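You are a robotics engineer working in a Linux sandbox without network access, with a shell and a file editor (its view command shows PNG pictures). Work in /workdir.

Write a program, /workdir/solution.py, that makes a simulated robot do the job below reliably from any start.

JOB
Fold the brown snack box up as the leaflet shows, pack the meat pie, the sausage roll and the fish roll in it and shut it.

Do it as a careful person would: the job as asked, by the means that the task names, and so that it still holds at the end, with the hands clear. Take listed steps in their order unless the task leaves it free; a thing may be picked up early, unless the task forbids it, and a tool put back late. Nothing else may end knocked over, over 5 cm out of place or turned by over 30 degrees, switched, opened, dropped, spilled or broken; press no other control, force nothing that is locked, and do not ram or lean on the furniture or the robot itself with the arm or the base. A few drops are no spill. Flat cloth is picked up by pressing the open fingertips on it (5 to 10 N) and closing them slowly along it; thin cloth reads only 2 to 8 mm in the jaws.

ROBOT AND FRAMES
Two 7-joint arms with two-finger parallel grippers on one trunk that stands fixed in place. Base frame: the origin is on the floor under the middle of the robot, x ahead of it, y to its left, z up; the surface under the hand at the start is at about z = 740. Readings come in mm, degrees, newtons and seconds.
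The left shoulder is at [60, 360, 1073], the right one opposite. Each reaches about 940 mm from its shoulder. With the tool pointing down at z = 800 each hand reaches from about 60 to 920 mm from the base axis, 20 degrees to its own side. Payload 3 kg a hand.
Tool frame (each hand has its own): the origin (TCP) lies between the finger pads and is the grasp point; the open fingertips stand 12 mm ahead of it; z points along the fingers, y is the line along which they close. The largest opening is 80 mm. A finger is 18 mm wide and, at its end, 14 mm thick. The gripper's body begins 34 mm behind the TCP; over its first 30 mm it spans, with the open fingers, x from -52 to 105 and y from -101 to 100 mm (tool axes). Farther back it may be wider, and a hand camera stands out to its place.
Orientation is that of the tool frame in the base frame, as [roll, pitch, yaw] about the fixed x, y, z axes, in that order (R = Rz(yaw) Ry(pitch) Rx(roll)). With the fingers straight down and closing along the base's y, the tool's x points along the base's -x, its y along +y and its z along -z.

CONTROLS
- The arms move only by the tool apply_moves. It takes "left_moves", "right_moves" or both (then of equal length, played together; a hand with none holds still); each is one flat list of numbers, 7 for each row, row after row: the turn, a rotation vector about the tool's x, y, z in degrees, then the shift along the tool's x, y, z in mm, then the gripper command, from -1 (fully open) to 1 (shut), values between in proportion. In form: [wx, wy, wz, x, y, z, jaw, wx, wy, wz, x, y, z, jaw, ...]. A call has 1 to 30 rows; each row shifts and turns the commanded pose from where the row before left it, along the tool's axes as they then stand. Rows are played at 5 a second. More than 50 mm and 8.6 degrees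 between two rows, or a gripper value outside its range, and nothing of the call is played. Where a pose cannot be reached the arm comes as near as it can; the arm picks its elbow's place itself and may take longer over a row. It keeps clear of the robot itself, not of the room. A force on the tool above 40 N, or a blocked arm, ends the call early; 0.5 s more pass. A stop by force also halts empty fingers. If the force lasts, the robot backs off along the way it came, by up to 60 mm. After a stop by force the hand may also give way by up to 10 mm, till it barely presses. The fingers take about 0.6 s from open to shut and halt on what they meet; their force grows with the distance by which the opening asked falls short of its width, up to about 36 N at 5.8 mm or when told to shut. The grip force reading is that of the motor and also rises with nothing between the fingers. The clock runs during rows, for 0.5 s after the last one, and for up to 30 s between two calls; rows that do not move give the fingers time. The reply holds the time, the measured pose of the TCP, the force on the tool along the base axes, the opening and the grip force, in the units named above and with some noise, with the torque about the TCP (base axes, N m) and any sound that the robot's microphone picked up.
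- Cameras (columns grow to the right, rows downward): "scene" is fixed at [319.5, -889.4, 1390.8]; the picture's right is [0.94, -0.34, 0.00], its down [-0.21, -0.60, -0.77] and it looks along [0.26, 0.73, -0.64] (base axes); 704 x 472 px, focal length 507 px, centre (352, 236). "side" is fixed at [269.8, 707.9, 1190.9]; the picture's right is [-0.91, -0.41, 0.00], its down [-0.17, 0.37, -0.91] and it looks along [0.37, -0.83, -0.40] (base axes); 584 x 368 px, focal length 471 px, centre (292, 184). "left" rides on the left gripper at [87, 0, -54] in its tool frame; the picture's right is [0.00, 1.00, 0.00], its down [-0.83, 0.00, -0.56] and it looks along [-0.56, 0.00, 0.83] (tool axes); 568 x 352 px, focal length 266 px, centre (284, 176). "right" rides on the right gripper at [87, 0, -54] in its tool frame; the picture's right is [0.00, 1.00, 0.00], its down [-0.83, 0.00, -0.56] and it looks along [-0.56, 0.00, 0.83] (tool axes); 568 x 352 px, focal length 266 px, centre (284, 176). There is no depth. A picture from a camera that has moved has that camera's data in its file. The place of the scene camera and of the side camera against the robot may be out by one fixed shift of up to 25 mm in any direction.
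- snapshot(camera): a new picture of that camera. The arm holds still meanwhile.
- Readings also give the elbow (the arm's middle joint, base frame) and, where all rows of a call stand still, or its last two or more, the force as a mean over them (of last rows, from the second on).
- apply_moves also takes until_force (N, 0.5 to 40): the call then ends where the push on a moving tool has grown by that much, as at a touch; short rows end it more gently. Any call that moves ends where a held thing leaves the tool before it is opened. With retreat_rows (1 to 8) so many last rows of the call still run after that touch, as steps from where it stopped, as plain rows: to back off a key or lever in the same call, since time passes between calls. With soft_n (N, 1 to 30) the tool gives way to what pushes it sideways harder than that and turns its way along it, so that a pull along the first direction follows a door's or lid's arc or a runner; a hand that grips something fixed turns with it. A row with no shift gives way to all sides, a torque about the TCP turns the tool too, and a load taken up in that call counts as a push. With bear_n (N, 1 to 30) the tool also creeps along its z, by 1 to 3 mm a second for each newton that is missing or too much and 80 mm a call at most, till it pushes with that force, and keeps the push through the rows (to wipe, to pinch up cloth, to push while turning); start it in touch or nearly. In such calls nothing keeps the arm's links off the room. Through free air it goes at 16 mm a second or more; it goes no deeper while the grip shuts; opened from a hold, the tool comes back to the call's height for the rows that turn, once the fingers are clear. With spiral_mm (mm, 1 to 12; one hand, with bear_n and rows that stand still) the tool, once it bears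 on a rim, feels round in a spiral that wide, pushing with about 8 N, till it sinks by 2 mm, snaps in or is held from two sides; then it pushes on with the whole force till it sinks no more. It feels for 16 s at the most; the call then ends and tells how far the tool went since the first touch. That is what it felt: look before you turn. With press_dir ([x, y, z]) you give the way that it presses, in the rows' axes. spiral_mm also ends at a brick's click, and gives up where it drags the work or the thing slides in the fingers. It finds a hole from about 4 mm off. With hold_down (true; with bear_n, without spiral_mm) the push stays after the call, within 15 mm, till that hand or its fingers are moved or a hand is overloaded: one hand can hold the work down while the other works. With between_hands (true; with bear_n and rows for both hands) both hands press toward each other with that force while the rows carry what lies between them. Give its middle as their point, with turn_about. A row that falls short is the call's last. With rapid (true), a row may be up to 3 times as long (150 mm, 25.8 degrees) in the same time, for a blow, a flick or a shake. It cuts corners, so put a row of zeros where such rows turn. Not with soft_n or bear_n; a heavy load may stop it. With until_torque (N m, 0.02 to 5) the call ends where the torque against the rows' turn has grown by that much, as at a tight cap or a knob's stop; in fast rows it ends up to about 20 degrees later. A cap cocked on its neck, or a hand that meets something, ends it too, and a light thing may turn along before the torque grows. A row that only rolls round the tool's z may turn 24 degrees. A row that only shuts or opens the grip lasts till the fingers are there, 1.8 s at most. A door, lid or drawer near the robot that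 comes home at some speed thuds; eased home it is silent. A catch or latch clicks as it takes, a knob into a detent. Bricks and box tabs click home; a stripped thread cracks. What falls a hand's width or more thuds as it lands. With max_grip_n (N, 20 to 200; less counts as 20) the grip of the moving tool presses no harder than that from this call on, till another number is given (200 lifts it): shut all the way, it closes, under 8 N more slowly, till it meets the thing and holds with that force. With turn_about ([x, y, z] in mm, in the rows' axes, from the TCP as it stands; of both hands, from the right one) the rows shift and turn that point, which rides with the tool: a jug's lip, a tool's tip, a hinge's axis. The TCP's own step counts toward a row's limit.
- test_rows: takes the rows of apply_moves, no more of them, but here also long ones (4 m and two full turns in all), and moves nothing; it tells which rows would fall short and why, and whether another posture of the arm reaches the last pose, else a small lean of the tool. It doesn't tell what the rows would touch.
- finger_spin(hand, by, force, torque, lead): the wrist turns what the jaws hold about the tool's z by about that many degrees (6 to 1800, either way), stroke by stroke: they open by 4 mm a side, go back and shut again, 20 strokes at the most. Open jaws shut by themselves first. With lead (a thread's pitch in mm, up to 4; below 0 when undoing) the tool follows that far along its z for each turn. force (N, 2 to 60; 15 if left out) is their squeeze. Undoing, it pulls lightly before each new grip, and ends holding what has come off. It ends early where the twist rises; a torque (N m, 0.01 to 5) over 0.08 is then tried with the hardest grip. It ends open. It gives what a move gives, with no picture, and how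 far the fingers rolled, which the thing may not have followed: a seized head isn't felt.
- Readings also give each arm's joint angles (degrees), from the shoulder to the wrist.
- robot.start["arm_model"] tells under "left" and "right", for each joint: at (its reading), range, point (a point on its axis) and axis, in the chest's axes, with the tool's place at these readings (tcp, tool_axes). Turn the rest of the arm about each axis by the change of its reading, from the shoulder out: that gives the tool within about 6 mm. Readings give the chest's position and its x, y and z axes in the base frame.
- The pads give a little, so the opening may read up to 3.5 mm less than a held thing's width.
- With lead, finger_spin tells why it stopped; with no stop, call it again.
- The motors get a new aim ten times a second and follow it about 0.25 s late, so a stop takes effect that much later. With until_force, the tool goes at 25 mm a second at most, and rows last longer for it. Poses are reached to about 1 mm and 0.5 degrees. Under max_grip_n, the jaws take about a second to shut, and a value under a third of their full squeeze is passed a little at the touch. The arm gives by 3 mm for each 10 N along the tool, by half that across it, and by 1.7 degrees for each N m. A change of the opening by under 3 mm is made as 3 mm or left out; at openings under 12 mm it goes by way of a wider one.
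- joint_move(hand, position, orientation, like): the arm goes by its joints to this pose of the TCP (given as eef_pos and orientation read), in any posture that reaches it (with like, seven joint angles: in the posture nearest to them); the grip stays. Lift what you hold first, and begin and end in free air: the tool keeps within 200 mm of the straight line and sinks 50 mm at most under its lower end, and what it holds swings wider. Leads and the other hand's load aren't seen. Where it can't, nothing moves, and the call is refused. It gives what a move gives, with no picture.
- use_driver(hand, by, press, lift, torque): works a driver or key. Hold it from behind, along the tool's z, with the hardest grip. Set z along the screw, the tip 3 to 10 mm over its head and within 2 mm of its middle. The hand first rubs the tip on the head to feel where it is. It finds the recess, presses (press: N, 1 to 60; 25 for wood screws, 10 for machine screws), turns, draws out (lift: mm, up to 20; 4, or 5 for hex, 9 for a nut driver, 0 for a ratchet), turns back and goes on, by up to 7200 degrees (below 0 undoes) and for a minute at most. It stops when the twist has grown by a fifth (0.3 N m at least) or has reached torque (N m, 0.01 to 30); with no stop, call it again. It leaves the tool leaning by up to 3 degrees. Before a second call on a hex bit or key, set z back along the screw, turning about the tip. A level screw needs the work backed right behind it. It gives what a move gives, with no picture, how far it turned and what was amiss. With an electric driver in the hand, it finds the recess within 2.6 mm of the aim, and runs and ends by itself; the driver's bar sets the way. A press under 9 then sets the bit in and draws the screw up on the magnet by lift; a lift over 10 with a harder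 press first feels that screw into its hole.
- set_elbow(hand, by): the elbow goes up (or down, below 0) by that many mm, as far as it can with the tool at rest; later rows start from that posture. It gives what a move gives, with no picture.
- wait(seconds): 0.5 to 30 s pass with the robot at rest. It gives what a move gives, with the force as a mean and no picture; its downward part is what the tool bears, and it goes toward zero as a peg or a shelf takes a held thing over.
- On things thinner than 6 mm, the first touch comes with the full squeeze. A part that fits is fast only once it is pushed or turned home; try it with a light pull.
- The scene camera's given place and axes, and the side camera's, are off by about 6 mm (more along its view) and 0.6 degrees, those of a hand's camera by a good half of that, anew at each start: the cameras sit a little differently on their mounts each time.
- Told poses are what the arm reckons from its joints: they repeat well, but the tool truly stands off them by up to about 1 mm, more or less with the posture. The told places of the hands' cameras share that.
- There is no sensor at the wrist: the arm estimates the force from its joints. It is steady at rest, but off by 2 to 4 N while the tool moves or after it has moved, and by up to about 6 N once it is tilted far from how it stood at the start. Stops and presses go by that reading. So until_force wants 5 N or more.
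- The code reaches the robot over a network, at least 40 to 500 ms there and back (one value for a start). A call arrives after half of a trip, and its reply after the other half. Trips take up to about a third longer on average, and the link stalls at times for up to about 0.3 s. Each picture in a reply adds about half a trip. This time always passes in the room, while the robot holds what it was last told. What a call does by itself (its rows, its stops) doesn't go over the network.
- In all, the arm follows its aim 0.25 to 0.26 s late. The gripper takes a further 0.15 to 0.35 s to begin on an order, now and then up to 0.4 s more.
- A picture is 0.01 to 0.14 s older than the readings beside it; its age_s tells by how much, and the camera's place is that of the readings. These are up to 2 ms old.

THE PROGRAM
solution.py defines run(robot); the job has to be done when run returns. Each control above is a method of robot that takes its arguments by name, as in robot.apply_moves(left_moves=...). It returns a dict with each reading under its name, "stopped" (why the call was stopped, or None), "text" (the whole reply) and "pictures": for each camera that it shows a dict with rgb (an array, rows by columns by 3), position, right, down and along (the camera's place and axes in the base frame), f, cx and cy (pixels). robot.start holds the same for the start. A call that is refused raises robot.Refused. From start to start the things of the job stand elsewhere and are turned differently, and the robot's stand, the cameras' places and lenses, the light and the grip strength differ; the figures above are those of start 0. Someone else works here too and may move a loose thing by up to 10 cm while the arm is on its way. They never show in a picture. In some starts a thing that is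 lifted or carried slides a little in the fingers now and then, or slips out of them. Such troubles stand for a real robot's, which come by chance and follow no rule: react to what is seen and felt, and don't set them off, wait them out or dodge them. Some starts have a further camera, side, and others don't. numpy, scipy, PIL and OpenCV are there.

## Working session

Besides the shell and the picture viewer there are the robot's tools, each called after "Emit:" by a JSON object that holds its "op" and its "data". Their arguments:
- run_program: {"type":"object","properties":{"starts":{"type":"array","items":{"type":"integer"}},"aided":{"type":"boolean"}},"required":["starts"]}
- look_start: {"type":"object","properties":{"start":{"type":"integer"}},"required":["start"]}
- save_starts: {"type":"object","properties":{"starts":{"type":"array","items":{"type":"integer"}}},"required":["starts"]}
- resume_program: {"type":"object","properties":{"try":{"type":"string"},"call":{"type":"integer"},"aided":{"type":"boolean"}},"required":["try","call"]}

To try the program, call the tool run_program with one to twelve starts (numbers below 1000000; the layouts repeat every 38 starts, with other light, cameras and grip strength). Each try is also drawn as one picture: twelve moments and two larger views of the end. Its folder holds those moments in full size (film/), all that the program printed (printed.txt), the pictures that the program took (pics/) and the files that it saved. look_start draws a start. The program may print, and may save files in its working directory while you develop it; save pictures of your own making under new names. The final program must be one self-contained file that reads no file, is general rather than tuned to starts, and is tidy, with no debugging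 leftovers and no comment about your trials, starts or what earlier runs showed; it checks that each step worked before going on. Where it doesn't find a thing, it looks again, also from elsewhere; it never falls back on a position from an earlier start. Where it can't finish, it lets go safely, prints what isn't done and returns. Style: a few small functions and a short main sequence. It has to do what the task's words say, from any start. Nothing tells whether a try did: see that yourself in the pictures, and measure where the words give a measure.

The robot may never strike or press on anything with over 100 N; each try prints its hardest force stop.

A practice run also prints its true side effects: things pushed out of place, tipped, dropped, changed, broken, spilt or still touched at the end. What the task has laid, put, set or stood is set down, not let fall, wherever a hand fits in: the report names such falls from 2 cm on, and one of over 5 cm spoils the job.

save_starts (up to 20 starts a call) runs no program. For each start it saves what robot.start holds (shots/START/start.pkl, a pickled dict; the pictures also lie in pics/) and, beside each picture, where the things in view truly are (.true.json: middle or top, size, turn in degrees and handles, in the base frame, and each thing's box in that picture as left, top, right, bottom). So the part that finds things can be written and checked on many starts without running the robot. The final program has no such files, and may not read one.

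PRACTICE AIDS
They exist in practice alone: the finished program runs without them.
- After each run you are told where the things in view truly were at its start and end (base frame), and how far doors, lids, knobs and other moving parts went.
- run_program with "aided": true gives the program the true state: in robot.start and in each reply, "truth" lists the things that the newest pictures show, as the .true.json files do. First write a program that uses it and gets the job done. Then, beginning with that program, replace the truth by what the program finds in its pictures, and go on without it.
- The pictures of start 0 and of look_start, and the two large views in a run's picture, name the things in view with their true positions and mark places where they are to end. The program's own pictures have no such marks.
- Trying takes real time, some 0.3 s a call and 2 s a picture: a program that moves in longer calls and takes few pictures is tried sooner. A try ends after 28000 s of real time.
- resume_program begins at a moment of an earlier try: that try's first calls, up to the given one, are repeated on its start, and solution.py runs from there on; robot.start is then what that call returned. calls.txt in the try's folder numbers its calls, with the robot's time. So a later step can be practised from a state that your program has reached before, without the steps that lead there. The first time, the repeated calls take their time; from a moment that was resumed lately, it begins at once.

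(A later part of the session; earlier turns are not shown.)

Emit:
{"op": "run_program", "data": {"starts": [34,28,5,16,35,27,10,22], "aided": true}}

```text
start 34: the program ran to its end; ended at 10 s after 10 calls; force stops 0; side effects: none; picture: runs/081_start34/film.png
truly, at the start (base frame, mm): brown snack box middle [677.0, -123.0, 741.0], turned -164.0 degrees; meat pie middle [612.0, 270.0, 753.0], turned 49.0 degrees; brown snack box inside top [677.0, -125.0, 743.0], turned -164.0 degrees; sausage roll middle [723.0, 307.0, 753.0], turned 81.0 degrees; fish roll middle [796.0, 133.0, 752.0], turned 22.0 degrees; brown snack box right side middle [563.0, -156.0, 741.0], turned to 0.0 degrees (shut 90.0, open 0.0); brown snack box right back ear middle [597.0, -274.0, 741.0], turned to 0.0 degrees (shut 90.0, open 0.0); brown snack box right front ear middle [530.0, -38.0, 741.0], turned to -0.0 degrees (shut 90.0, open 0.0); brown snack box back wall middle [711.0, -242.0, 741.0], turned to -0.0 degrees (shut 90.0, open 0.0); brown snack box front wall middle [643.0, -5.0, 741.0], turned to -0.0 degrees (shut 90.0, open 0.0); brown snack box right lid wing middle [640.0, -388.0, 741.0], turned to 0.0 degrees (shut 90.0, open 0.0); brown snack box wall top middle [635.0, 24.0, 741.0], turned to -0.0 degrees (shut 90.0, open 0.0); brown snack box inner wall middle [626.0, 52.0, 741.0], turned to -0.0 degrees (shut 90.0, open 0.0); brown snack box lid middle [743.0, -355.0, 741.0], turned to 0.0 degrees (shut 90.0, open 0.0); brown snack box left side middle [790.0, -91.0, 741.0], turned to 0.0 degrees (shut 90.0, open 0.0); brown snack box left back ear middle [824.0, -209.0, 741.0], turned to 0.0 degrees (shut 90.0, open 0.0)
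truly, at the end (base frame, mm): brown snack box middle [677.0, -123.0, 741.0], turned -164.0 degrees; meat pie middle [612.0, 270.0, 753.0], turned 49.0 degrees; brown snack box inside top [677.0, -125.0, 743.0], turned -164.0 degrees; sausage roll middle [723.0, 307.0, 753.0], turned 81.0 degrees; fish roll middle [796.0, 133.0, 752.0], turned 22.0 degrees; brown snack box right lid wing middle [640.0, -388.0, 741.0], turned to 0.0 degrees (shut 90.0, open 0.0); brown snack box inner wall middle [626.0, 52.0, 741.0], turned to -0.0 degrees (shut 90.0, open 0.0); brown snack box right back ear middle [597.0, -274.0, 741.0], turned to 0.0 degrees (shut 90.0, open 0.0); brown snack box wall top middle [635.0, 24.0, 741.0], turned to -0.0 degrees (shut 90.0, open 0.0); brown snack box front wall middle [643.0, -5.0, 741.0], turned to -0.0 degrees (shut 90.0, open 0.0); brown snack box right front ear middle [530.0, -38.0, 741.0], turned to -0.0 degrees (shut 90.0, open 0.0); brown snack box lid middle [743.0, -355.0, 741.0], turned to 0.0 degrees (shut 90.0, open 0.0); brown snack box back wall middle [711.0, -242.0, 741.0], turned to -0.0 degrees (shut 90.0, open 0.0); brown snack box left front ear middle [756.0, 27.0, 741.0], turned to -0.0 degrees (shut 90.0, open 0.0); brown snack box lid flap middle [775.0, -464.0, 741.0], turned to 0.0 degrees (shut 90.0, open 0.0); brown snack box right side middle [563.0, -156.0, 741.0], turned to 0.0 degrees (shut 90.0, open 0.0)
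truly, parts that move: brown snack box right side turns from 90 (shut) to 0 (open) degrees: 0 at the start, 0 to 0 on the way, 0 at the end; brown snack box right back ear turns from 90 (shut) to 0 (open) degrees: 0 at the start, 0 to 0 on the way, 0 at the end; brown snack box right front ear turns from 90 (shut) to 0 (open) degrees: -0 at the start, -0 to -0 on the way, -0 at the end; brown snack box back wall turns from 90 (shut) to 0 (open) degrees: -0 at the start, -0 to -0 on the way, -0 at the end; brown snack box front wall turns from 90 (shut) to 0 (open) degrees: -0 at the start, -0 to -0 on the way, -0 at the end; brown snack box right lid wing turns from 90 (shut) to 0 (open) degrees: 0 at the start, 0 to 0 on the way, 0 at the end; brown snack box wall top turns from 90 (shut) to 0 (open) degrees: -0 at the start, -0 to -0 on the way, -0 at the end; brown snack box inner wall turns from 90 (shut) to 0 (open) degrees: -0 at the start, -0 to -0 on the way, -0 at the end
dict_keys(['stopped', 'text', 'taken', 'truth', 'pictures'])
1.7 [8.9, -34.0, 9.7, 141.9, 5.6, 71.8, 15.2] [15.4, -33.6, 4.2, 142.0, 2.4, 71.4, 18.3]
5.0 [18.2, 6.4, 6.2, 121.1, -0.7, 52.6, -65.4] [19.8, -1.7, -21.9, 131.3, -0.8, 50.2, -92.0]
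grip 26.6 25.4 0.0

start 28: the program ran to its end; ended at 10 s after 10 calls; force stops 0; side effects: none; picture: runs/081_start28/film.png
truly, at the start (base frame, mm): brown snack box middle [732.0, -231.0, 741.0], turned 179.0 degrees; meat pie middle [587.0, 100.0, 753.0], turned 97.0 degrees; brown snack box inside top [732.0, -233.0, 743.0], turned 179.0 degrees; sausage roll middle [857.0, 64.0, 753.0], turned -128.0 degrees; fish roll middle [722.0, 290.0, 752.0], turned 75.0 degrees; brown snack box right side middle [614.0, -230.0, 741.0], turned to 0.0 degrees (shut 90.0, open 0.0); brown snack box right back ear middle [612.0, -353.0, 741.0], turned to 0.0 degrees (shut 90.0, open 0.0); brown snack box right front ear middle [615.0, -108.0, 741.0], turned to -0.0 degrees (shut 90.0, open 0.0); brown snack box back wall middle [730.0, -355.0, 741.0], turned to -0.0 degrees (shut 90.0, open 0.0); brown snack box right lid wing middle [621.0, -475.0, 741.0], turned to 0.0 degrees (shut 90.0, open 0.0); brown snack box front wall middle [733.0, -108.0, 741.0], turned to -0.0 degrees (shut 90.0, open 0.0); brown snack box wall top middle [734.0, -78.0, 741.0], turned to -0.0 degrees (shut 90.0, open 0.0); brown snack box inner wall middle [734.0, -49.0, 741.0], turned to -0.0 degrees (shut 90.0, open 0.0); brown snack box lid middle [729.0, -473.0, 741.0], turned to 0.0 degrees (shut 90.0, open 0.0); brown snack box left side middle [850.0, -233.0, 741.0], turned to 0.0 degrees (shut 90.0, open 0.0); brown snack box left back ear middle [848.0, -355.0, 741.0], turned to 0.0 degrees (shut 90.0, open 0.0)
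truly, at the end (base frame, mm): brown snack box middle [732.0, -231.0, 741.0], turned 179.0 degrees; meat pie middle [587.0, 100.0, 753.0], turned 97.0 degrees; brown snack box inside top [732.0, -233.0, 743.0], turned 179.0 degrees; sausage roll middle [857.0, 64.0, 753.0], turned -128.0 degrees; fish roll middle [722.0, 290.0, 752.0], turned 75.0 degrees; brown snack box right back ear middle [612.0, -353.0, 741.0], turned to 0.0 degrees (shut 90.0, open 0.0); brown snack box right lid wing middle [621.0, -475.0, 741.0], turned to 0.0 degrees (shut 90.0, open 0.0); brown snack box right side middle [614.0, -230.0, 741.0], turned to 0.0 degrees (shut 90.0, open 0.0); brown snack box back wall middle [730.0, -355.0, 741.0], turned to -0.0 degrees (shut 90.0, open 0.0); brown snack box lid middle [729.0, -473.0, 741.0], turned to 0.0 degrees (shut 90.0, open 0.0); brown snack box right front ear middle [615.0, -108.0, 741.0], turned to -0.0 degrees (shut 90.0, open 0.0); brown snack box inner wall middle [734.0, -49.0, 741.0], turned to -0.0 degrees (shut 90.0, open 0.0); brown snack box lid flap middle [728.0, -586.0, 741.0], turned to 0.0 degrees (shut 90.0, open 0.0); brown snack box wall top middle [734.0, -78.0, 741.0], turned to -0.0 degrees (shut 90.0, open 0.0); brown snack box left back ear middle [848.0, -355.0, 741.0], turned to 0.0 degrees (shut 90.0, open 0.0); brown snack box left lid wing middle [837.0, -477.0, 741.0], turned to 0.0 degrees (shut 90.0, open 0.0)
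truly, parts that move: brown snack box right side turns from 90 (shut) to 0 (open) degrees: 0 at the start, 0 to 0 on the way, 0 at the end; brown snack box right back ear turns from 90 (shut) to 0 (open) degrees: 0 at the start, 0 to 0 on the way, 0 at the end; brown snack box right front ear turns from 90 (shut) to 0 (open) degrees: -0 at the start, -0 to -0 on the way, -0 at the end; brown snack box back wall turns from 90 (shut) to 0 (open) degrees: -0 at the start, -0 to -0 on the way, -0 at the end; brown snack box right lid wing turns from 90 (shut) to 0 (open) degrees: 0 at the start, 0 to 0 on the way, 0 at the end; brown snack box front wall turns from 90 (shut) to 0 (open) degrees: -0 at the start, -0 to -0 on the way, -0 at the end; brown snack box wall top turns from 90 (shut) to 0 (open) degrees: -0 at the start, -0 to -0 on the way, -0 at the end; brown snack box inner wall turns from 90 (shut) to 0 (open) degrees: -0 at the start, -0 to -0 on the way, -0 at the end
dict_keys(['stopped', 'text', 'taken', 'truth', 'pictures'])
1.6 [18.5, -33.7, 1.6, 142.2, 1.0, 71.2, 19.4] [10.0, -34.1, 8.8, 142.1, 5.1, 71.4, 15.8]
5.4 [28.0, 6.2, -4.0, 121.4, 0.8, 52.5, -66.3] [13.6, -1.6, -15.7, 131.3, -0.9, 50.1, -91.6]
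grip 22.4 20.8 0.0

start 5: the program ran to its end; ended at 10 s after 10 calls; force stops 0; side effects: none; picture: runs/081_start5/film.png
truly, at the start (base frame, mm): brown snack box middle [650.0, 5.0, 741.0], turned 149.0 degrees; meat pie middle [466.0, 334.0, 753.0], turned -9.0 degrees; brown snack box inside top [649.0, 3.0, 743.0], turned 149.0 degrees; sausage roll middle [494.0, 210.0, 753.0], turned -108.0 degrees; fish roll middle [610.0, 278.0, 752.0], turned -15.0 degrees; brown snack box right back ear middle [486.0, -40.0, 741.0], turned to 0.0 degrees (shut 90.0, open 0.0); brown snack box right lid wing middle [432.0, -150.0, 741.0], turned to 0.0 degrees (shut 90.0, open 0.0); brown snack box back wall middle [587.0, -101.0, 741.0], turned to -0.0 degrees (shut 90.0, open 0.0); brown snack box right side middle [549.0, 65.0, 741.0], turned to 0.0 degrees (shut 90.0, open 0.0); brown snack box lid middle [527.0, -202.0, 741.0], turned to 0.0 degrees (shut 90.0, open 0.0); brown snack box left back ear middle [689.0, -161.0, 741.0], turned to 0.0 degrees (shut 90.0, open 0.0); brown snack box right front ear middle [612.0, 170.0, 741.0], turned to -0.0 degrees (shut 90.0, open 0.0); brown snack box left lid wing middle [617.0, -261.0, 741.0], turned to 0.0 degrees (shut 90.0, open 0.0); brown snack box lid flap middle [468.0, -300.0, 741.0], turned to 0.0 degrees (shut 90.0, open 0.0); brown snack box left side middle [752.0, -56.0, 741.0], turned to 0.0 degrees (shut 90.0, open 0.0); brown snack box front wall middle [714.0, 111.0, 741.0], turned to -0.0 degrees (shut 90.0, open 0.0)
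truly, at the end (base frame, mm): brown snack box middle [650.0, 5.0, 741.0], turned 149.0 degrees; meat pie middle [466.0, 334.0, 753.0], turned -9.0 degrees; brown snack box inside top [649.0, 3.0, 743.0], turned 149.0 degrees; sausage roll middle [494.0, 210.0, 753.0], turned -108.0 degrees; fish roll middle [610.0, 278.0, 752.0], turned -15.0 degrees; brown snack box right front ear middle [612.0, 170.0, 741.0], turned to -0.0 degrees (shut 90.0, open 0.0); brown snack box right side middle [549.0, 65.0, 741.0], turned to 0.0 degrees (shut 90.0, open 0.0); brown snack box left lid wing middle [617.0, -261.0, 741.0], turned to 0.0 degrees (shut 90.0, open 0.0); brown snack box lid flap middle [468.0, -300.0, 741.0], turned to 0.0 degrees (shut 90.0, open 0.0); brown snack box front wall middle [714.0, 111.0, 741.0], turned to -0.0 degrees (shut 90.0, open 0.0); brown snack box wall top middle [729.0, 136.0, 741.0], turned to -0.0 degrees (shut 90.0, open 0.0); brown snack box inner wall middle [744.0, 161.0, 741.0], turned to -0.0 degrees (shut 90.0, open 0.0); brown snack box lid middle [527.0, -202.0, 741.0], turned to 0.0 degrees (shut 90.0, open 0.0); brown snack box right back ear middle [486.0, -40.0, 741.0], turned to 0.0 degrees (shut 90.0, open 0.0); brown snack box back wall middle [587.0, -101.0, 741.0], turned to -0.0 degrees (shut 90.0, open 0.0); brown snack box left back ear middle [689.0, -161.0, 741.0], turned to 0.0 degrees (shut 90.0, open 0.0)
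truly, parts that move: brown snack box right back ear turns from 90 (shut) to 0 (open) degrees: 0 at the start, 0 to 0 on the way, 0 at the end; brown snack box right lid wing turns from 90 (shut) to 0 (open) degrees: 0 at the start, 0 to 0 on the way, 0 at the end; brown snack box back wall turns from 90 (shut) to 0 (open) degrees: -0 at the start, -0 to -0 on the way, -0 at the end; brown snack box right side turns from 90 (shut) to 0 (open) degrees: 0 at the start, 0 to 0 on the way, 0 at the end; brown snack box lid turns from 90 (shut) to 0 (open) degrees: 0 at the start, 0 to 0 on the way, 0 at the end; brown snack box left back ear turns from 90 (shut) to 0 (open) degrees: 0 at the start, 0 to 0 on the way, 0 at the end; brown snack box right front ear turns from 90 (shut) to 0 (open) degrees: -0 at the start, -0 to -0 on the way, -0 at the end; brown snack box left lid wing turns from 90 (shut) to 0 (open) degrees: 0 at the start, 0 to 0 on the way, 0 at the end
dict_keys(['stopped', 'text', 'taken', 'truth', 'pictures'])
1.9 [8.5, -33.8, 10.1, 141.7, 5.7, 72.0, 15.2] [24.4, -33.7, -3.3, 142.1, -1.8, 71.3, 22.1]
5.3 [17.9, 6.4, 6.5, 121.2, -1.1, 52.4, -65.1] [30.3, -1.7, -32.4, 131.0, -1.3, 50.4, -91.5]
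grip 21.7 25.2 0.0

start 16: the program ran to its end; ended at 10 s after 10 calls; force stops 0; side effects: none; picture: runs/081_start16/film.png
truly, at the start (base frame, mm): brown snack box middle [600.0, -291.0, 741.0], turned 178.0 degrees; meat pie middle [760.0, 27.0, 753.0], turned -25.0 degrees; brown snack box inside top [600.0, -293.0, 743.0], turned 178.0 degrees; sausage roll middle [566.0, 8.0, 753.0], turned -50.0 degrees; fish roll middle [707.0, 197.0, 752.0], turned -75.0 degrees; brown snack box right side middle [482.0, -286.0, 741.0], turned to 0.0 degrees (shut 90.0, open 0.0); brown snack box right front ear middle [487.0, -164.0, 741.0], turned to -0.0 degrees (shut 90.0, open 0.0); brown snack box right back ear middle [477.0, -408.0, 741.0], turned to 0.0 degrees (shut 90.0, open 0.0); brown snack box front wall middle [605.0, -168.0, 741.0], turned to -0.0 degrees (shut 90.0, open 0.0); brown snack box wall top middle [606.0, -138.0, 741.0], turned to -0.0 degrees (shut 90.0, open 0.0); brown snack box inner wall middle [607.0, -108.0, 741.0], turned to -0.0 degrees (shut 90.0, open 0.0); brown snack box back wall middle [595.0, -414.0, 741.0], turned to -0.0 degrees (shut 90.0, open 0.0); brown snack box left side middle [718.0, -296.0, 741.0], turned to 0.0 degrees (shut 90.0, open 0.0); brown snack box left front ear middle [723.0, -173.0, 741.0], turned to -0.0 degrees (shut 90.0, open 0.0); brown snack box right lid wing middle [482.0, -531.0, 741.0], turned to 0.0 degrees (shut 90.0, open 0.0); brown snack box left back ear middle [713.0, -418.0, 741.0], turned to 0.0 degrees (shut 90.0, open 0.0)
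truly, at the end (base frame, mm): brown snack box middle [600.0, -291.0, 741.0], turned 178.0 degrees; meat pie middle [760.0, 27.0, 753.0], turned -25.0 degrees; brown snack box inside top [600.0, -293.0, 743.0], turned 178.0 degrees; sausage roll middle [566.0, 8.0, 753.0], turned -50.0 degrees; fish roll middle [707.0, 197.0, 752.0], turned -75.0 degrees; brown snack box back wall middle [595.0, -414.0, 741.0], turned to -0.0 degrees (shut 90.0, open 0.0); brown snack box right back ear middle [477.0, -408.0, 741.0], turned to 0.0 degrees (shut 90.0, open 0.0); brown snack box right side middle [482.0, -286.0, 741.0], turned to 0.0 degrees (shut 90.0, open 0.0); brown snack box left back ear middle [713.0, -418.0, 741.0], turned to 0.0 degrees (shut 90.0, open 0.0); brown snack box lid middle [590.0, -532.0, 741.0], turned to 0.0 degrees (shut 90.0, open 0.0); brown snack box left side middle [718.0, -296.0, 741.0], turned to 0.0 degrees (shut 90.0, open 0.0); brown snack box right lid wing middle [482.0, -531.0, 741.0], turned to 0.0 degrees (shut 90.0, open 0.0); brown snack box left lid wing middle [698.0, -540.0, 741.0], turned to 0.0 degrees (shut 90.0, open 0.0); brown snack box front wall middle [605.0, -168.0, 741.0], turned to -0.0 degrees (shut 90.0, open 0.0); brown snack box right front ear middle [487.0, -164.0, 741.0], turned to -0.0 degrees (shut 90.0, open 0.0); brown snack box inner wall middle [607.0, -108.0, 741.0], turned to -0.0 degrees (shut 90.0, open 0.0)
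truly, parts that move: brown snack box right side turns from 90 (shut) to 0 (open) degrees: 0 at the start, 0 to 0 on the way, 0 at the end; brown snack box right front ear turns from 90 (shut) to 0 (open) degrees: -0 at the start, -0 to -0 on the way, -0 at the end; brown snack box right back ear turns from 90 (shut) to 0 (open) degrees: 0 at the start, 0 to 0 on the way, 0 at the end; brown snack box front wall turns from 90 (shut) to 0 (open) degrees: -0 at the start, -0 to -0 on the way, -0 at the end; brown snack box wall top turns from 90 (shut) to 0 (open) degrees: -0 at the start, -0 to -0 on the way, -0 at the end; brown snack box inner wall turns from 90 (shut) to 0 (open) degrees: -0 at the start, -0 to -0 on the way, -0 at the end; brown snack box back wall turns from 90 (shut) to 0 (open) degrees: -0 at the start, -0 to -0 on the way, -0 at the end; brown snack box left side turns from 90 (shut) to 0 (open) degrees: 0 at the start, 0 to 0 on the way, 0 at the end
dict_keys(['stopped', 'text', 'taken', 'truth', 'pictures'])
2.4 [16.7, -33.2, 3.1, 141.7, 1.8, 71.5, 18.7] [11.6, -33.5, 7.2, 141.6, 4.2, 71.7, 16.4]
6.1 [26.1, 6.2, -1.9, 121.3, 0.1, 52.7, -65.5] [15.5, -1.4, -17.6, 131.1, -0.8, 50.3, -91.5]
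grip 25.3 27.3 0.0

start 35: the program ran to its end; ended at 12 s after 10 calls; force stops 0; side effects: none; picture: runs/081_start35/film.png
truly, at the start (base frame, mm): brown snack box middle [633.0, -260.0, 741.0], turned 147.0 degrees; meat pie middle [568.0, 111.0, 753.0], turned -79.0 degrees; brown snack box inside top [632.0, -262.0, 743.0], turned 147.0 degrees; sausage roll middle [712.0, 93.0, 753.0], turned 25.0 degrees; fish roll middle [839.0, 12.0, 752.0], turned 145.0 degrees; brown snack box back wall middle [565.0, -363.0, 741.0], turned to -0.0 degrees (shut 90.0, open 0.0); brown snack box left side middle [731.0, -325.0, 741.0], turned to -0.0 degrees (shut 90.0, open 0.0); brown snack box left back ear middle [663.0, -428.0, 741.0], turned to 0.0 degrees (shut 90.0, open 0.0); brown snack box right side middle [534.0, -195.0, 741.0], turned to 0.0 degrees (shut 90.0, open 0.0); brown snack box right back ear middle [467.0, -297.0, 741.0], turned to 0.0 degrees (shut 90.0, open 0.0); brown snack box front wall middle [701.0, -157.0, 741.0], turned to -0.0 degrees (shut 90.0, open 0.0); brown snack box lid middle [499.0, -461.0, 741.0], turned to 0.0 degrees (shut 90.0, open 0.0); brown snack box left front ear middle [799.0, -223.0, 741.0], turned to -0.0 degrees (shut 90.0, open 0.0); brown snack box wall top middle [717.0, -132.0, 741.0], turned to -0.0 degrees (shut 90.0, open 0.0); brown snack box left lid wing middle [588.0, -524.0, 741.0], turned to 0.0 degrees (shut 90.0, open 0.0); brown snack box right front ear middle [602.0, -93.0, 741.0], turned to -0.0 degrees (shut 90.0, open 0.0)
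truly, at the end (base frame, mm): brown snack box middle [633.0, -260.0, 741.0], turned 147.0 degrees; meat pie middle [568.0, 111.0, 753.0], turned -79.0 degrees; brown snack box inside top [632.0, -262.0, 743.0], turned 147.0 degrees; sausage roll middle [712.0, 93.0, 753.0], turned 25.0 degrees; fish roll middle [839.0, 12.0, 752.0], turned 145.0 degrees; brown snack box back wall middle [565.0, -363.0, 741.0], turned to -0.0 degrees (shut 90.0, open 0.0); brown snack box left back ear middle [663.0, -428.0, 741.0], turned to 0.0 degrees (shut 90.0, open 0.0); brown snack box lid middle [499.0, -461.0, 741.0], turned to 0.0 degrees (shut 90.0, open 0.0); brown snack box right back ear middle [467.0, -297.0, 741.0], turned to 0.0 degrees (shut 90.0, open 0.0); brown snack box left lid wing middle [588.0, -524.0, 741.0], turned to 0.0 degrees (shut 90.0, open 0.0); brown snack box right lid wing middle [408.0, -405.0, 741.0], turned to 0.0 degrees (shut 90.0, open 0.0); brown snack box left side middle [731.0, -325.0, 741.0], turned to -0.0 degrees (shut 90.0, open 0.0); brown snack box right side middle [534.0, -195.0, 741.0], turned to 0.0 degrees (shut 90.0, open 0.0); brown snack box lid flap middle [437.0, -556.0, 741.0], turned to 0.0 degrees (shut 90.0, open 0.0); brown snack box right front ear middle [602.0, -93.0, 741.0], turned to -0.0 degrees (shut 90.0, open 0.0); brown snack box front wall middle [701.0, -157.0, 741.0], turned to -0.0 degrees (shut 90.0, open 0.0)
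truly, parts that move: brown snack box back wall turns from 90 (shut) to 0 (open) degrees: -0 at the start, -0 to -0 on the way, -0 at the end; brown snack box left side turns from 90 (shut) to 0 (open) degrees: -0 at the start, -0 to -0 on the way, -0 at the end; brown snack box left back ear turns from 90 (shut) to 0 (open) degrees: 0 at the start, 0 to 0 on the way, 0 at the end; brown snack box right side turns from 90 (shut) to 0 (open) degrees: 0 at the start, 0 to 0 on the way, 0 at the end; brown snack box right back ear turns from 90 (shut) to 0 (open) degrees: 0 at the start, 0 to 0 on the way, 0 at the end; brown snack box front wall turns from 90 (shut) to 0 (open) degrees: -0 at the start, -0 to -0 on the way, -0 at the end; brown snack box lid turns from 90 (shut) to 0 (open) degrees: 0 at the start, 0 to 0 on the way, 0 at the end; brown snack box left front ear turns from 90 (shut) to 0 (open) degrees: -0 at the start, -0 to -0 on the way, -0 at the end
dict_keys(['stopped', 'text', 'taken', 'truth', 'pictures'])
2.8 [13.2, -33.3, 6.0, 141.5, 3.4, 71.6, 17.1] [12.4, -33.5, 6.8, 141.8, 3.9, 71.7, 16.8]
6.2 [22.5, 6.6, 1.7, 120.9, -0.3, 52.5, -65.6] [16.2, -1.6, -18.4, 131.3, -0.6, 50.1, -91.7]
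grip 28.8 26.2 0.0

start 27: the program ran to its end; ended at 11 s after 10 calls; force stops 0; side effects: none; picture: runs/081_start27/film.png
truly, at the start (base frame, mm): brown snack box middle [569.0, -95.0, 741.0], turned -150.0 degrees; meat pie middle [422.0, 224.0, 753.0], turned 30.0 degrees; brown snack box inside top [570.0, -96.0, 743.0], turned -150.0 degrees; sausage roll middle [735.0, 234.0, 753.0], turned 107.0 degrees; fish roll middle [578.0, 320.0, 752.0], turned 176.0 degrees; brown snack box left back ear middle [732.0, -143.0, 741.0], turned to 0.0 degrees (shut 90.0, open 0.0); brown snack box left side middle [672.0, -36.0, 741.0], turned to 0.0 degrees (shut 90.0, open 0.0); brown snack box back wall middle [630.0, -202.0, 741.0], turned to -0.0 degrees (shut 90.0, open 0.0); brown snack box left lid wing middle [784.0, -254.0, 741.0], turned to 0.0 degrees (shut 90.0, open 0.0); brown snack box lid middle [688.0, -304.0, 741.0], turned to 0.0 degrees (shut 90.0, open 0.0); leaflet middle [941.0, -103.0, 873.0], turned -83.0 degrees; brown snack box left front ear middle [611.0, 70.0, 741.0], turned to -0.0 degrees (shut 90.0, open 0.0); brown snack box right back ear middle [527.0, -260.0, 741.0], turned to 0.0 degrees (shut 90.0, open 0.0); brown snack box right side middle [466.0, -153.0, 741.0], turned to 0.0 degrees (shut 90.0, open 0.0); brown snack box front wall middle [508.0, 13.0, 741.0], turned to -0.0 degrees (shut 90.0, open 0.0); brown snack box wall top middle [493.0, 38.0, 741.0], turned to -0.0 degrees (shut 90.0, open 0.0)
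truly, at the end (base frame, mm): brown snack box middle [569.0, -95.0, 741.0], turned -150.0 degrees; meat pie middle [422.0, 224.0, 753.0], turned 30.0 degrees; brown snack box inside top [570.0, -96.0, 743.0], turned -150.0 degrees; sausage roll middle [735.0, 234.0, 753.0], turned 107.0 degrees; fish roll middle [578.0, 320.0, 752.0], turned 176.0 degrees; brown snack box right lid wing middle [596.0, -361.0, 741.0], turned to 0.0 degrees (shut 90.0, open 0.0); brown snack box left front ear middle [611.0, 70.0, 741.0], turned to -0.0 degrees (shut 90.0, open 0.0); brown snack box inner wall middle [479.0, 64.0, 741.0], turned to -0.0 degrees (shut 90.0, open 0.0); brown snack box wall top middle [493.0, 38.0, 741.0], turned to -0.0 degrees (shut 90.0, open 0.0); brown snack box right back ear middle [527.0, -260.0, 741.0], turned to 0.0 degrees (shut 90.0, open 0.0); brown snack box front wall middle [508.0, 13.0, 741.0], turned to -0.0 degrees (shut 90.0, open 0.0); brown snack box lid middle [688.0, -304.0, 741.0], turned to 0.0 degrees (shut 90.0, open 0.0); brown snack box lid flap middle [744.0, -403.0, 741.0], turned to 0.0 degrees (shut 90.0, open 0.0); brown snack box back wall middle [630.0, -202.0, 741.0], turned to -0.0 degrees (shut 90.0, open 0.0); brown snack box left side middle [672.0, -36.0, 741.0], turned to 0.0 degrees (shut 90.0, open 0.0); brown snack box right front ear middle [406.0, -46.0, 741.0], turned to -0.0 degrees (shut 90.0, open 0.0)
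truly, parts that move: brown snack box left back ear turns from 90 (shut) to 0 (open) degrees: 0 at the start, 0 to 0 on the way, 0 at the end; brown snack box left side turns from 90 (shut) to 0 (open) degrees: 0 at the start, 0 to 0 on the way, 0 at the end; brown snack box back wall turns from 90 (shut) to 0 (open) degrees: -0 at the start, -0 to -0 on the way, -0 at the end; brown snack box left lid wing turns from 90 (shut) to 0 (open) degrees: 0 at the start, 0 to 0 on the way, 0 at the end; brown snack box lid turns from 90 (shut) to 0 (open) degrees: 0 at the start, 0 to 0 on the way, 0 at the end; brown snack box left front ear turns from 90 (shut) to 0 (open) degrees: -0 at the start, -0 to -0 on the way, -0 at the end; brown snack box right back ear turns from 90 (shut) to 0 (open) degrees: 0 at the start, 0 to 0 on the way, 0 at the end; brown snack box right side turns from 90 (shut) to 0 (open) degrees: 0 at the start, 0 to 0 on the way, 0 at the end
dict_keys(['stopped', 'text', 'taken', 'truth', 'pictures'])
2.8 [8.3, -34.0, 10.2, 141.8, 5.9, 71.8, 14.8] [15.8, -33.4, 3.9, 141.9, 2.4, 71.4, 18.4]
6.5 [17.5, 6.3, 6.9, 121.5, -1.3, 52.1, -64.8] [19.9, -1.6, -22.0, 131.2, -1.1, 50.2, -91.5]
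grip 30.3 30.1 0.0

start 10: the program ran to its end; ended at 11 s after 10 calls; force stops 0; side effects: none; picture: runs/081_start10/film.png
truly, at the start (base frame, mm): brown snack box middle [720.0, -16.0, 741.0], turned -173.0 degrees; meat pie middle [531.0, 339.0, 753.0], turned 15.0 degrees; brown snack box inside top [720.0, -18.0, 743.0], turned -173.0 degrees; sausage roll middle [646.0, 388.0, 753.0], turned -81.0 degrees; fish roll middle [711.0, 264.0, 752.0], turned 174.0 degrees; brown snack box right back ear middle [618.0, -152.0, 741.0], turned to 0.0 degrees (shut 90.0, open 0.0); brown snack box back wall middle [735.0, -138.0, 741.0], turned to -0.0 degrees (shut 90.0, open 0.0); brown snack box right side middle [603.0, -31.0, 741.0], turned to 0.0 degrees (shut 90.0, open 0.0); brown snack box right lid wing middle [644.0, -272.0, 741.0], turned to 0.0 degrees (shut 90.0, open 0.0); brown snack box lid middle [750.0, -255.0, 741.0], turned to 0.0 degrees (shut 90.0, open 0.0); brown snack box left back ear middle [852.0, -122.0, 741.0], turned to 0.0 degrees (shut 90.0, open 0.0); brown snack box left lid wing middle [858.0, -245.0, 741.0], turned to 0.0 degrees (shut 90.0, open 0.0); brown snack box left side middle [837.0, -1.0, 741.0], turned to 0.0 degrees (shut 90.0, open 0.0); brown snack box right front ear middle [587.0, 91.0, 741.0], turned to -0.0 degrees (shut 90.0, open 0.0); brown snack box inner wall middle [697.0, 165.0, 741.0], turned to -0.0 degrees (shut 90.0, open 0.0); brown snack box lid flap middle [765.0, -368.0, 741.0], turned to 0.0 degrees (shut 90.0, open 0.0)
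truly, at the end (base frame, mm): brown snack box middle [720.0, -16.0, 741.0], turned -173.0 degrees; meat pie middle [531.0, 339.0, 753.0], turned 15.0 degrees; brown snack box inside top [720.0, -18.0, 743.0], turned -173.0 degrees; sausage roll middle [646.0, 388.0, 753.0], turned -81.0 degrees; fish roll middle [711.0, 264.0, 752.0], turned 174.0 degrees; brown snack box right front ear middle [587.0, 91.0, 741.0], turned to -0.0 degrees (shut 90.0, open 0.0); brown snack box right lid wing middle [644.0, -272.0, 741.0], turned to 0.0 degrees (shut 90.0, open 0.0); brown snack box wall top middle [700.0, 136.0, 741.0], turned to -0.0 degrees (shut 90.0, open 0.0); brown snack box inner wall middle [697.0, 165.0, 741.0], turned to -0.0 degrees (shut 90.0, open 0.0); brown snack box front wall middle [704.0, 106.0, 741.0], turned to -0.0 degrees (shut 90.0, open 0.0); brown snack box right side middle [603.0, -31.0, 741.0], turned to 0.0 degrees (shut 90.0, open 0.0); brown snack box lid flap middle [765.0, -368.0, 741.0], turned to 0.0 degrees (shut 90.0, open 0.0); brown snack box lid middle [750.0, -255.0, 741.0], turned to 0.0 degrees (shut 90.0, open 0.0); brown snack box right back ear middle [618.0, -152.0, 741.0], turned to 0.0 degrees (shut 90.0, open 0.0); brown snack box left front ear middle [821.0, 121.0, 741.0], turned to -0.0 degrees (shut 90.0, open 0.0); brown snack box back wall middle [735.0, -138.0, 741.0], turned to -0.0 degrees (shut 90.0, open 0.0)
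truly, parts that move: brown snack box right back ear turns from 90 (shut) to 0 (open) degrees: 0 at the start, 0 to 0 on the way, 0 at the end; brown snack box back wall turns from 90 (shut) to 0 (open) degrees: -0 at the start, -0 to -0 on the way, -0 at the end; brown snack box right side turns from 90 (shut) to 0 (open) degrees: 0 at the start, 0 to 0 on the way, 0 at the end; brown snack box right lid wing turns from 90 (shut) to 0 (open) degrees: 0 at the start, 0 to 0 on the way, 0 at the end; brown snack box lid turns from 90 (shut) to 0 (open) degrees: 0 at the start, 0 to 0 on the way, 0 at the end; brown snack box left back ear turns from 90 (shut) to 0 (open) degrees: 0 at the start, 0 to 0 on the way, 0 at the end; brown snack box left lid wing turns from 90 (shut) to 0 (open) degrees: 0 at the start, 0 to 0 on the way, 0 at the end; brown snack box left side turns from 90 (shut) to 0 (open) degrees: 0 at the start, 0 to 0 on the way, 0 at the end
dict_keys(['stopped', 'text', 'taken', 'truth', 'pictures'])
2.6 [8.9, -33.8, 9.6, 141.7, 5.6, 71.8, 15.1] [15.2, -33.3, 4.4, 141.7, 2.5, 71.5, 18.0]
6.4 [18.2, 6.3, 6.2, 121.4, -1.0, 52.2, -64.7] [19.4, -1.4, -21.5, 130.9, -0.6, 50.7, -91.7]
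grip 19.9 19.1 0.0

start 22: the program ran to its end; ended at 12 s after 10 calls; force stops 0; side effects: none; picture: runs/081_start22/film.png
truly, at the start (base frame, mm): brown snack box middle [562.0, -247.0, 741.0], turned 180.0 degrees; meat pie middle [485.0, 56.0, 753.0], turned -116.0 degrees; brown snack box inside top [562.0, -249.0, 743.0], turned 180.0 degrees; sausage roll middle [729.0, 5.0, 753.0], turned 107.0 degrees; fish roll middle [621.0, 63.0, 752.0], turned -106.0 degrees; brown snack box back wall middle [562.0, -371.0, 741.0], turned to -0.0 degrees (shut 90.0, open 0.0); brown snack box right side middle [444.0, -247.0, 741.0], turned to 0.0 degrees (shut 90.0, open 0.0); brown snack box right back ear middle [444.0, -370.0, 741.0], turned to 0.0 degrees (shut 90.0, open 0.0); brown snack box left side middle [681.0, -248.0, 741.0], turned to 0.0 degrees (shut 90.0, open 0.0); brown snack box left back ear middle [680.0, -370.0, 741.0], turned to 0.0 degrees (shut 90.0, open 0.0); brown snack box inner wall middle [563.0, -65.0, 741.0], turned to -0.0 degrees (shut 90.0, open 0.0); brown snack box lid middle [562.0, -489.0, 741.0], turned to 0.0 degrees (shut 90.0, open 0.0); brown snack box front wall middle [563.0, -124.0, 741.0], turned to -0.0 degrees (shut 90.0, open 0.0); brown snack box wall top middle [563.0, -94.0, 741.0], turned to -0.0 degrees (shut 90.0, open 0.0); brown snack box right lid wing middle [454.0, -492.0, 741.0], turned to 0.0 degrees (shut 90.0, open 0.0); brown snack box right front ear middle [445.0, -124.0, 741.0], turned to -0.0 degrees (shut 90.0, open 0.0)
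truly, at the end (base frame, mm): brown snack box middle [562.0, -247.0, 741.0], turned 180.0 degrees; meat pie middle [485.0, 56.0, 753.0], turned -116.0 degrees; brown snack box inside top [562.0, -249.0, 743.0], turned 180.0 degrees; sausage roll middle [729.0, 5.0, 753.0], turned 107.0 degrees; fish roll middle [621.0, 63.0, 752.0], turned -106.0 degrees; brown snack box back wall middle [562.0, -371.0, 741.0], turned to -0.0 degrees (shut 90.0, open 0.0); brown snack box lid middle [562.0, -489.0, 741.0], turned to 0.0 degrees (shut 90.0, open 0.0); brown snack box left back ear middle [680.0, -370.0, 741.0], turned to 0.0 degrees (shut 90.0, open 0.0); brown snack box right back ear middle [444.0, -370.0, 741.0], turned to 0.0 degrees (shut 90.0, open 0.0); brown snack box left lid wing middle [670.0, -492.0, 741.0], turned to 0.0 degrees (shut 90.0, open 0.0); brown snack box right lid wing middle [454.0, -492.0, 741.0], turned to 0.0 degrees (shut 90.0, open 0.0); brown snack box left side middle [681.0, -248.0, 741.0], turned to 0.0 degrees (shut 90.0, open 0.0); brown snack box right side middle [444.0, -247.0, 741.0], turned to 0.0 degrees (shut 90.0, open 0.0); brown snack box inner wall middle [563.0, -65.0, 741.0], turned to -0.0 degrees (shut 90.0, open 0.0); brown snack box lid flap middle [562.0, -602.0, 741.0], turned to 0.0 degrees (shut 90.0, open 0.0); brown snack box wall top middle [563.0, -94.0, 741.0], turned to -0.0 degrees (shut 90.0, open 0.0)
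truly, parts that move: brown snack box back wall turns from 90 (shut) to 0 (open) degrees: -0 at the start, -0 to -0 on the way, -0 at the end; brown snack box right side turns from 90 (shut) to 0 (open) degrees: 0 at the start, 0 to 0 on the way, 0 at the end; brown snack box right back ear turns from 90 (shut) to 0 (open) degrees: 0 at the start, 0 to 0 on the way, 0 at the end; brown snack box left side turns from 90 (shut) to 0 (open) degrees: 0 at the start, 0 to 0 on the way, 0 at the end; brown snack box left back ear turns from 90 (shut) to 0 (open) degrees: 0 at the start, 0 to 0 on the way, 0 at the end; brown snack box inner wall turns from 90 (shut) to 0 (open) degrees: -0 at the start, -0 to -0 on the way, -0 at the end; brown snack box lid turns from 90 (shut) to 0 (open) degrees: 0 at the start, 0 to 0 on the way, 0 at the end; brown snack box front wall turns from 90 (shut) to 0 (open) degrees: -0 at the start, -0 to -0 on the way, -0 at the end
dict_keys(['stopped', 'text', 'taken', 'truth', 'pictures'])
2.5 [14.4, -33.8, 5.1, 142.1, 3.1, 71.4, 17.6] [9.1, -34.0, 9.5, 142.0, 5.5, 71.7, 15.2]
6.4 [23.8, 6.3, 0.5, 121.2, 0.0, 52.3, -65.9] [12.7, -1.4, -14.9, 131.0, -0.6, 50.5, -92.3]
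grip 28.8 28.8 0.0
```

```bash
cd /workdir; ls -la --time-style=full-iso runs/08[1-9]*/views.pkl runs/08[1-9]*/film.png | awk '{print $7,$9}'
```

```text
00:00:00.000000000 runs/081_start10/film.png
13:14:03.729754449 runs/081_start10/views.pkl
00:00:00.000000000 runs/081_start16/film.png
13:13:27.515492804 runs/081_start16/views.pkl
00:00:00.000000000 runs/081_start22/film.png
13:14:00.055491343 runs/081_start22/views.pkl
00:00:00.000000000 runs/081_start27/film.png
13:13:30.360980864 runs/081_start27/views.pkl
00:00:00.000000000 runs/081_start28/film.png
13:13:30.269219139 runs/081_start28/views.pkl
00:00:00.000000000 runs/081_start34/film.png
13:14:04.032028208 runs/081_start34/views.pkl
00:00:00.000000000 runs/081_start35/film.png
13:13:31.323492633 runs/081_start35/views.pkl
00:00:00.000000000 runs/081_start5/film.png
13:14:05.712569833 runs/081_start5/views.pkl
```

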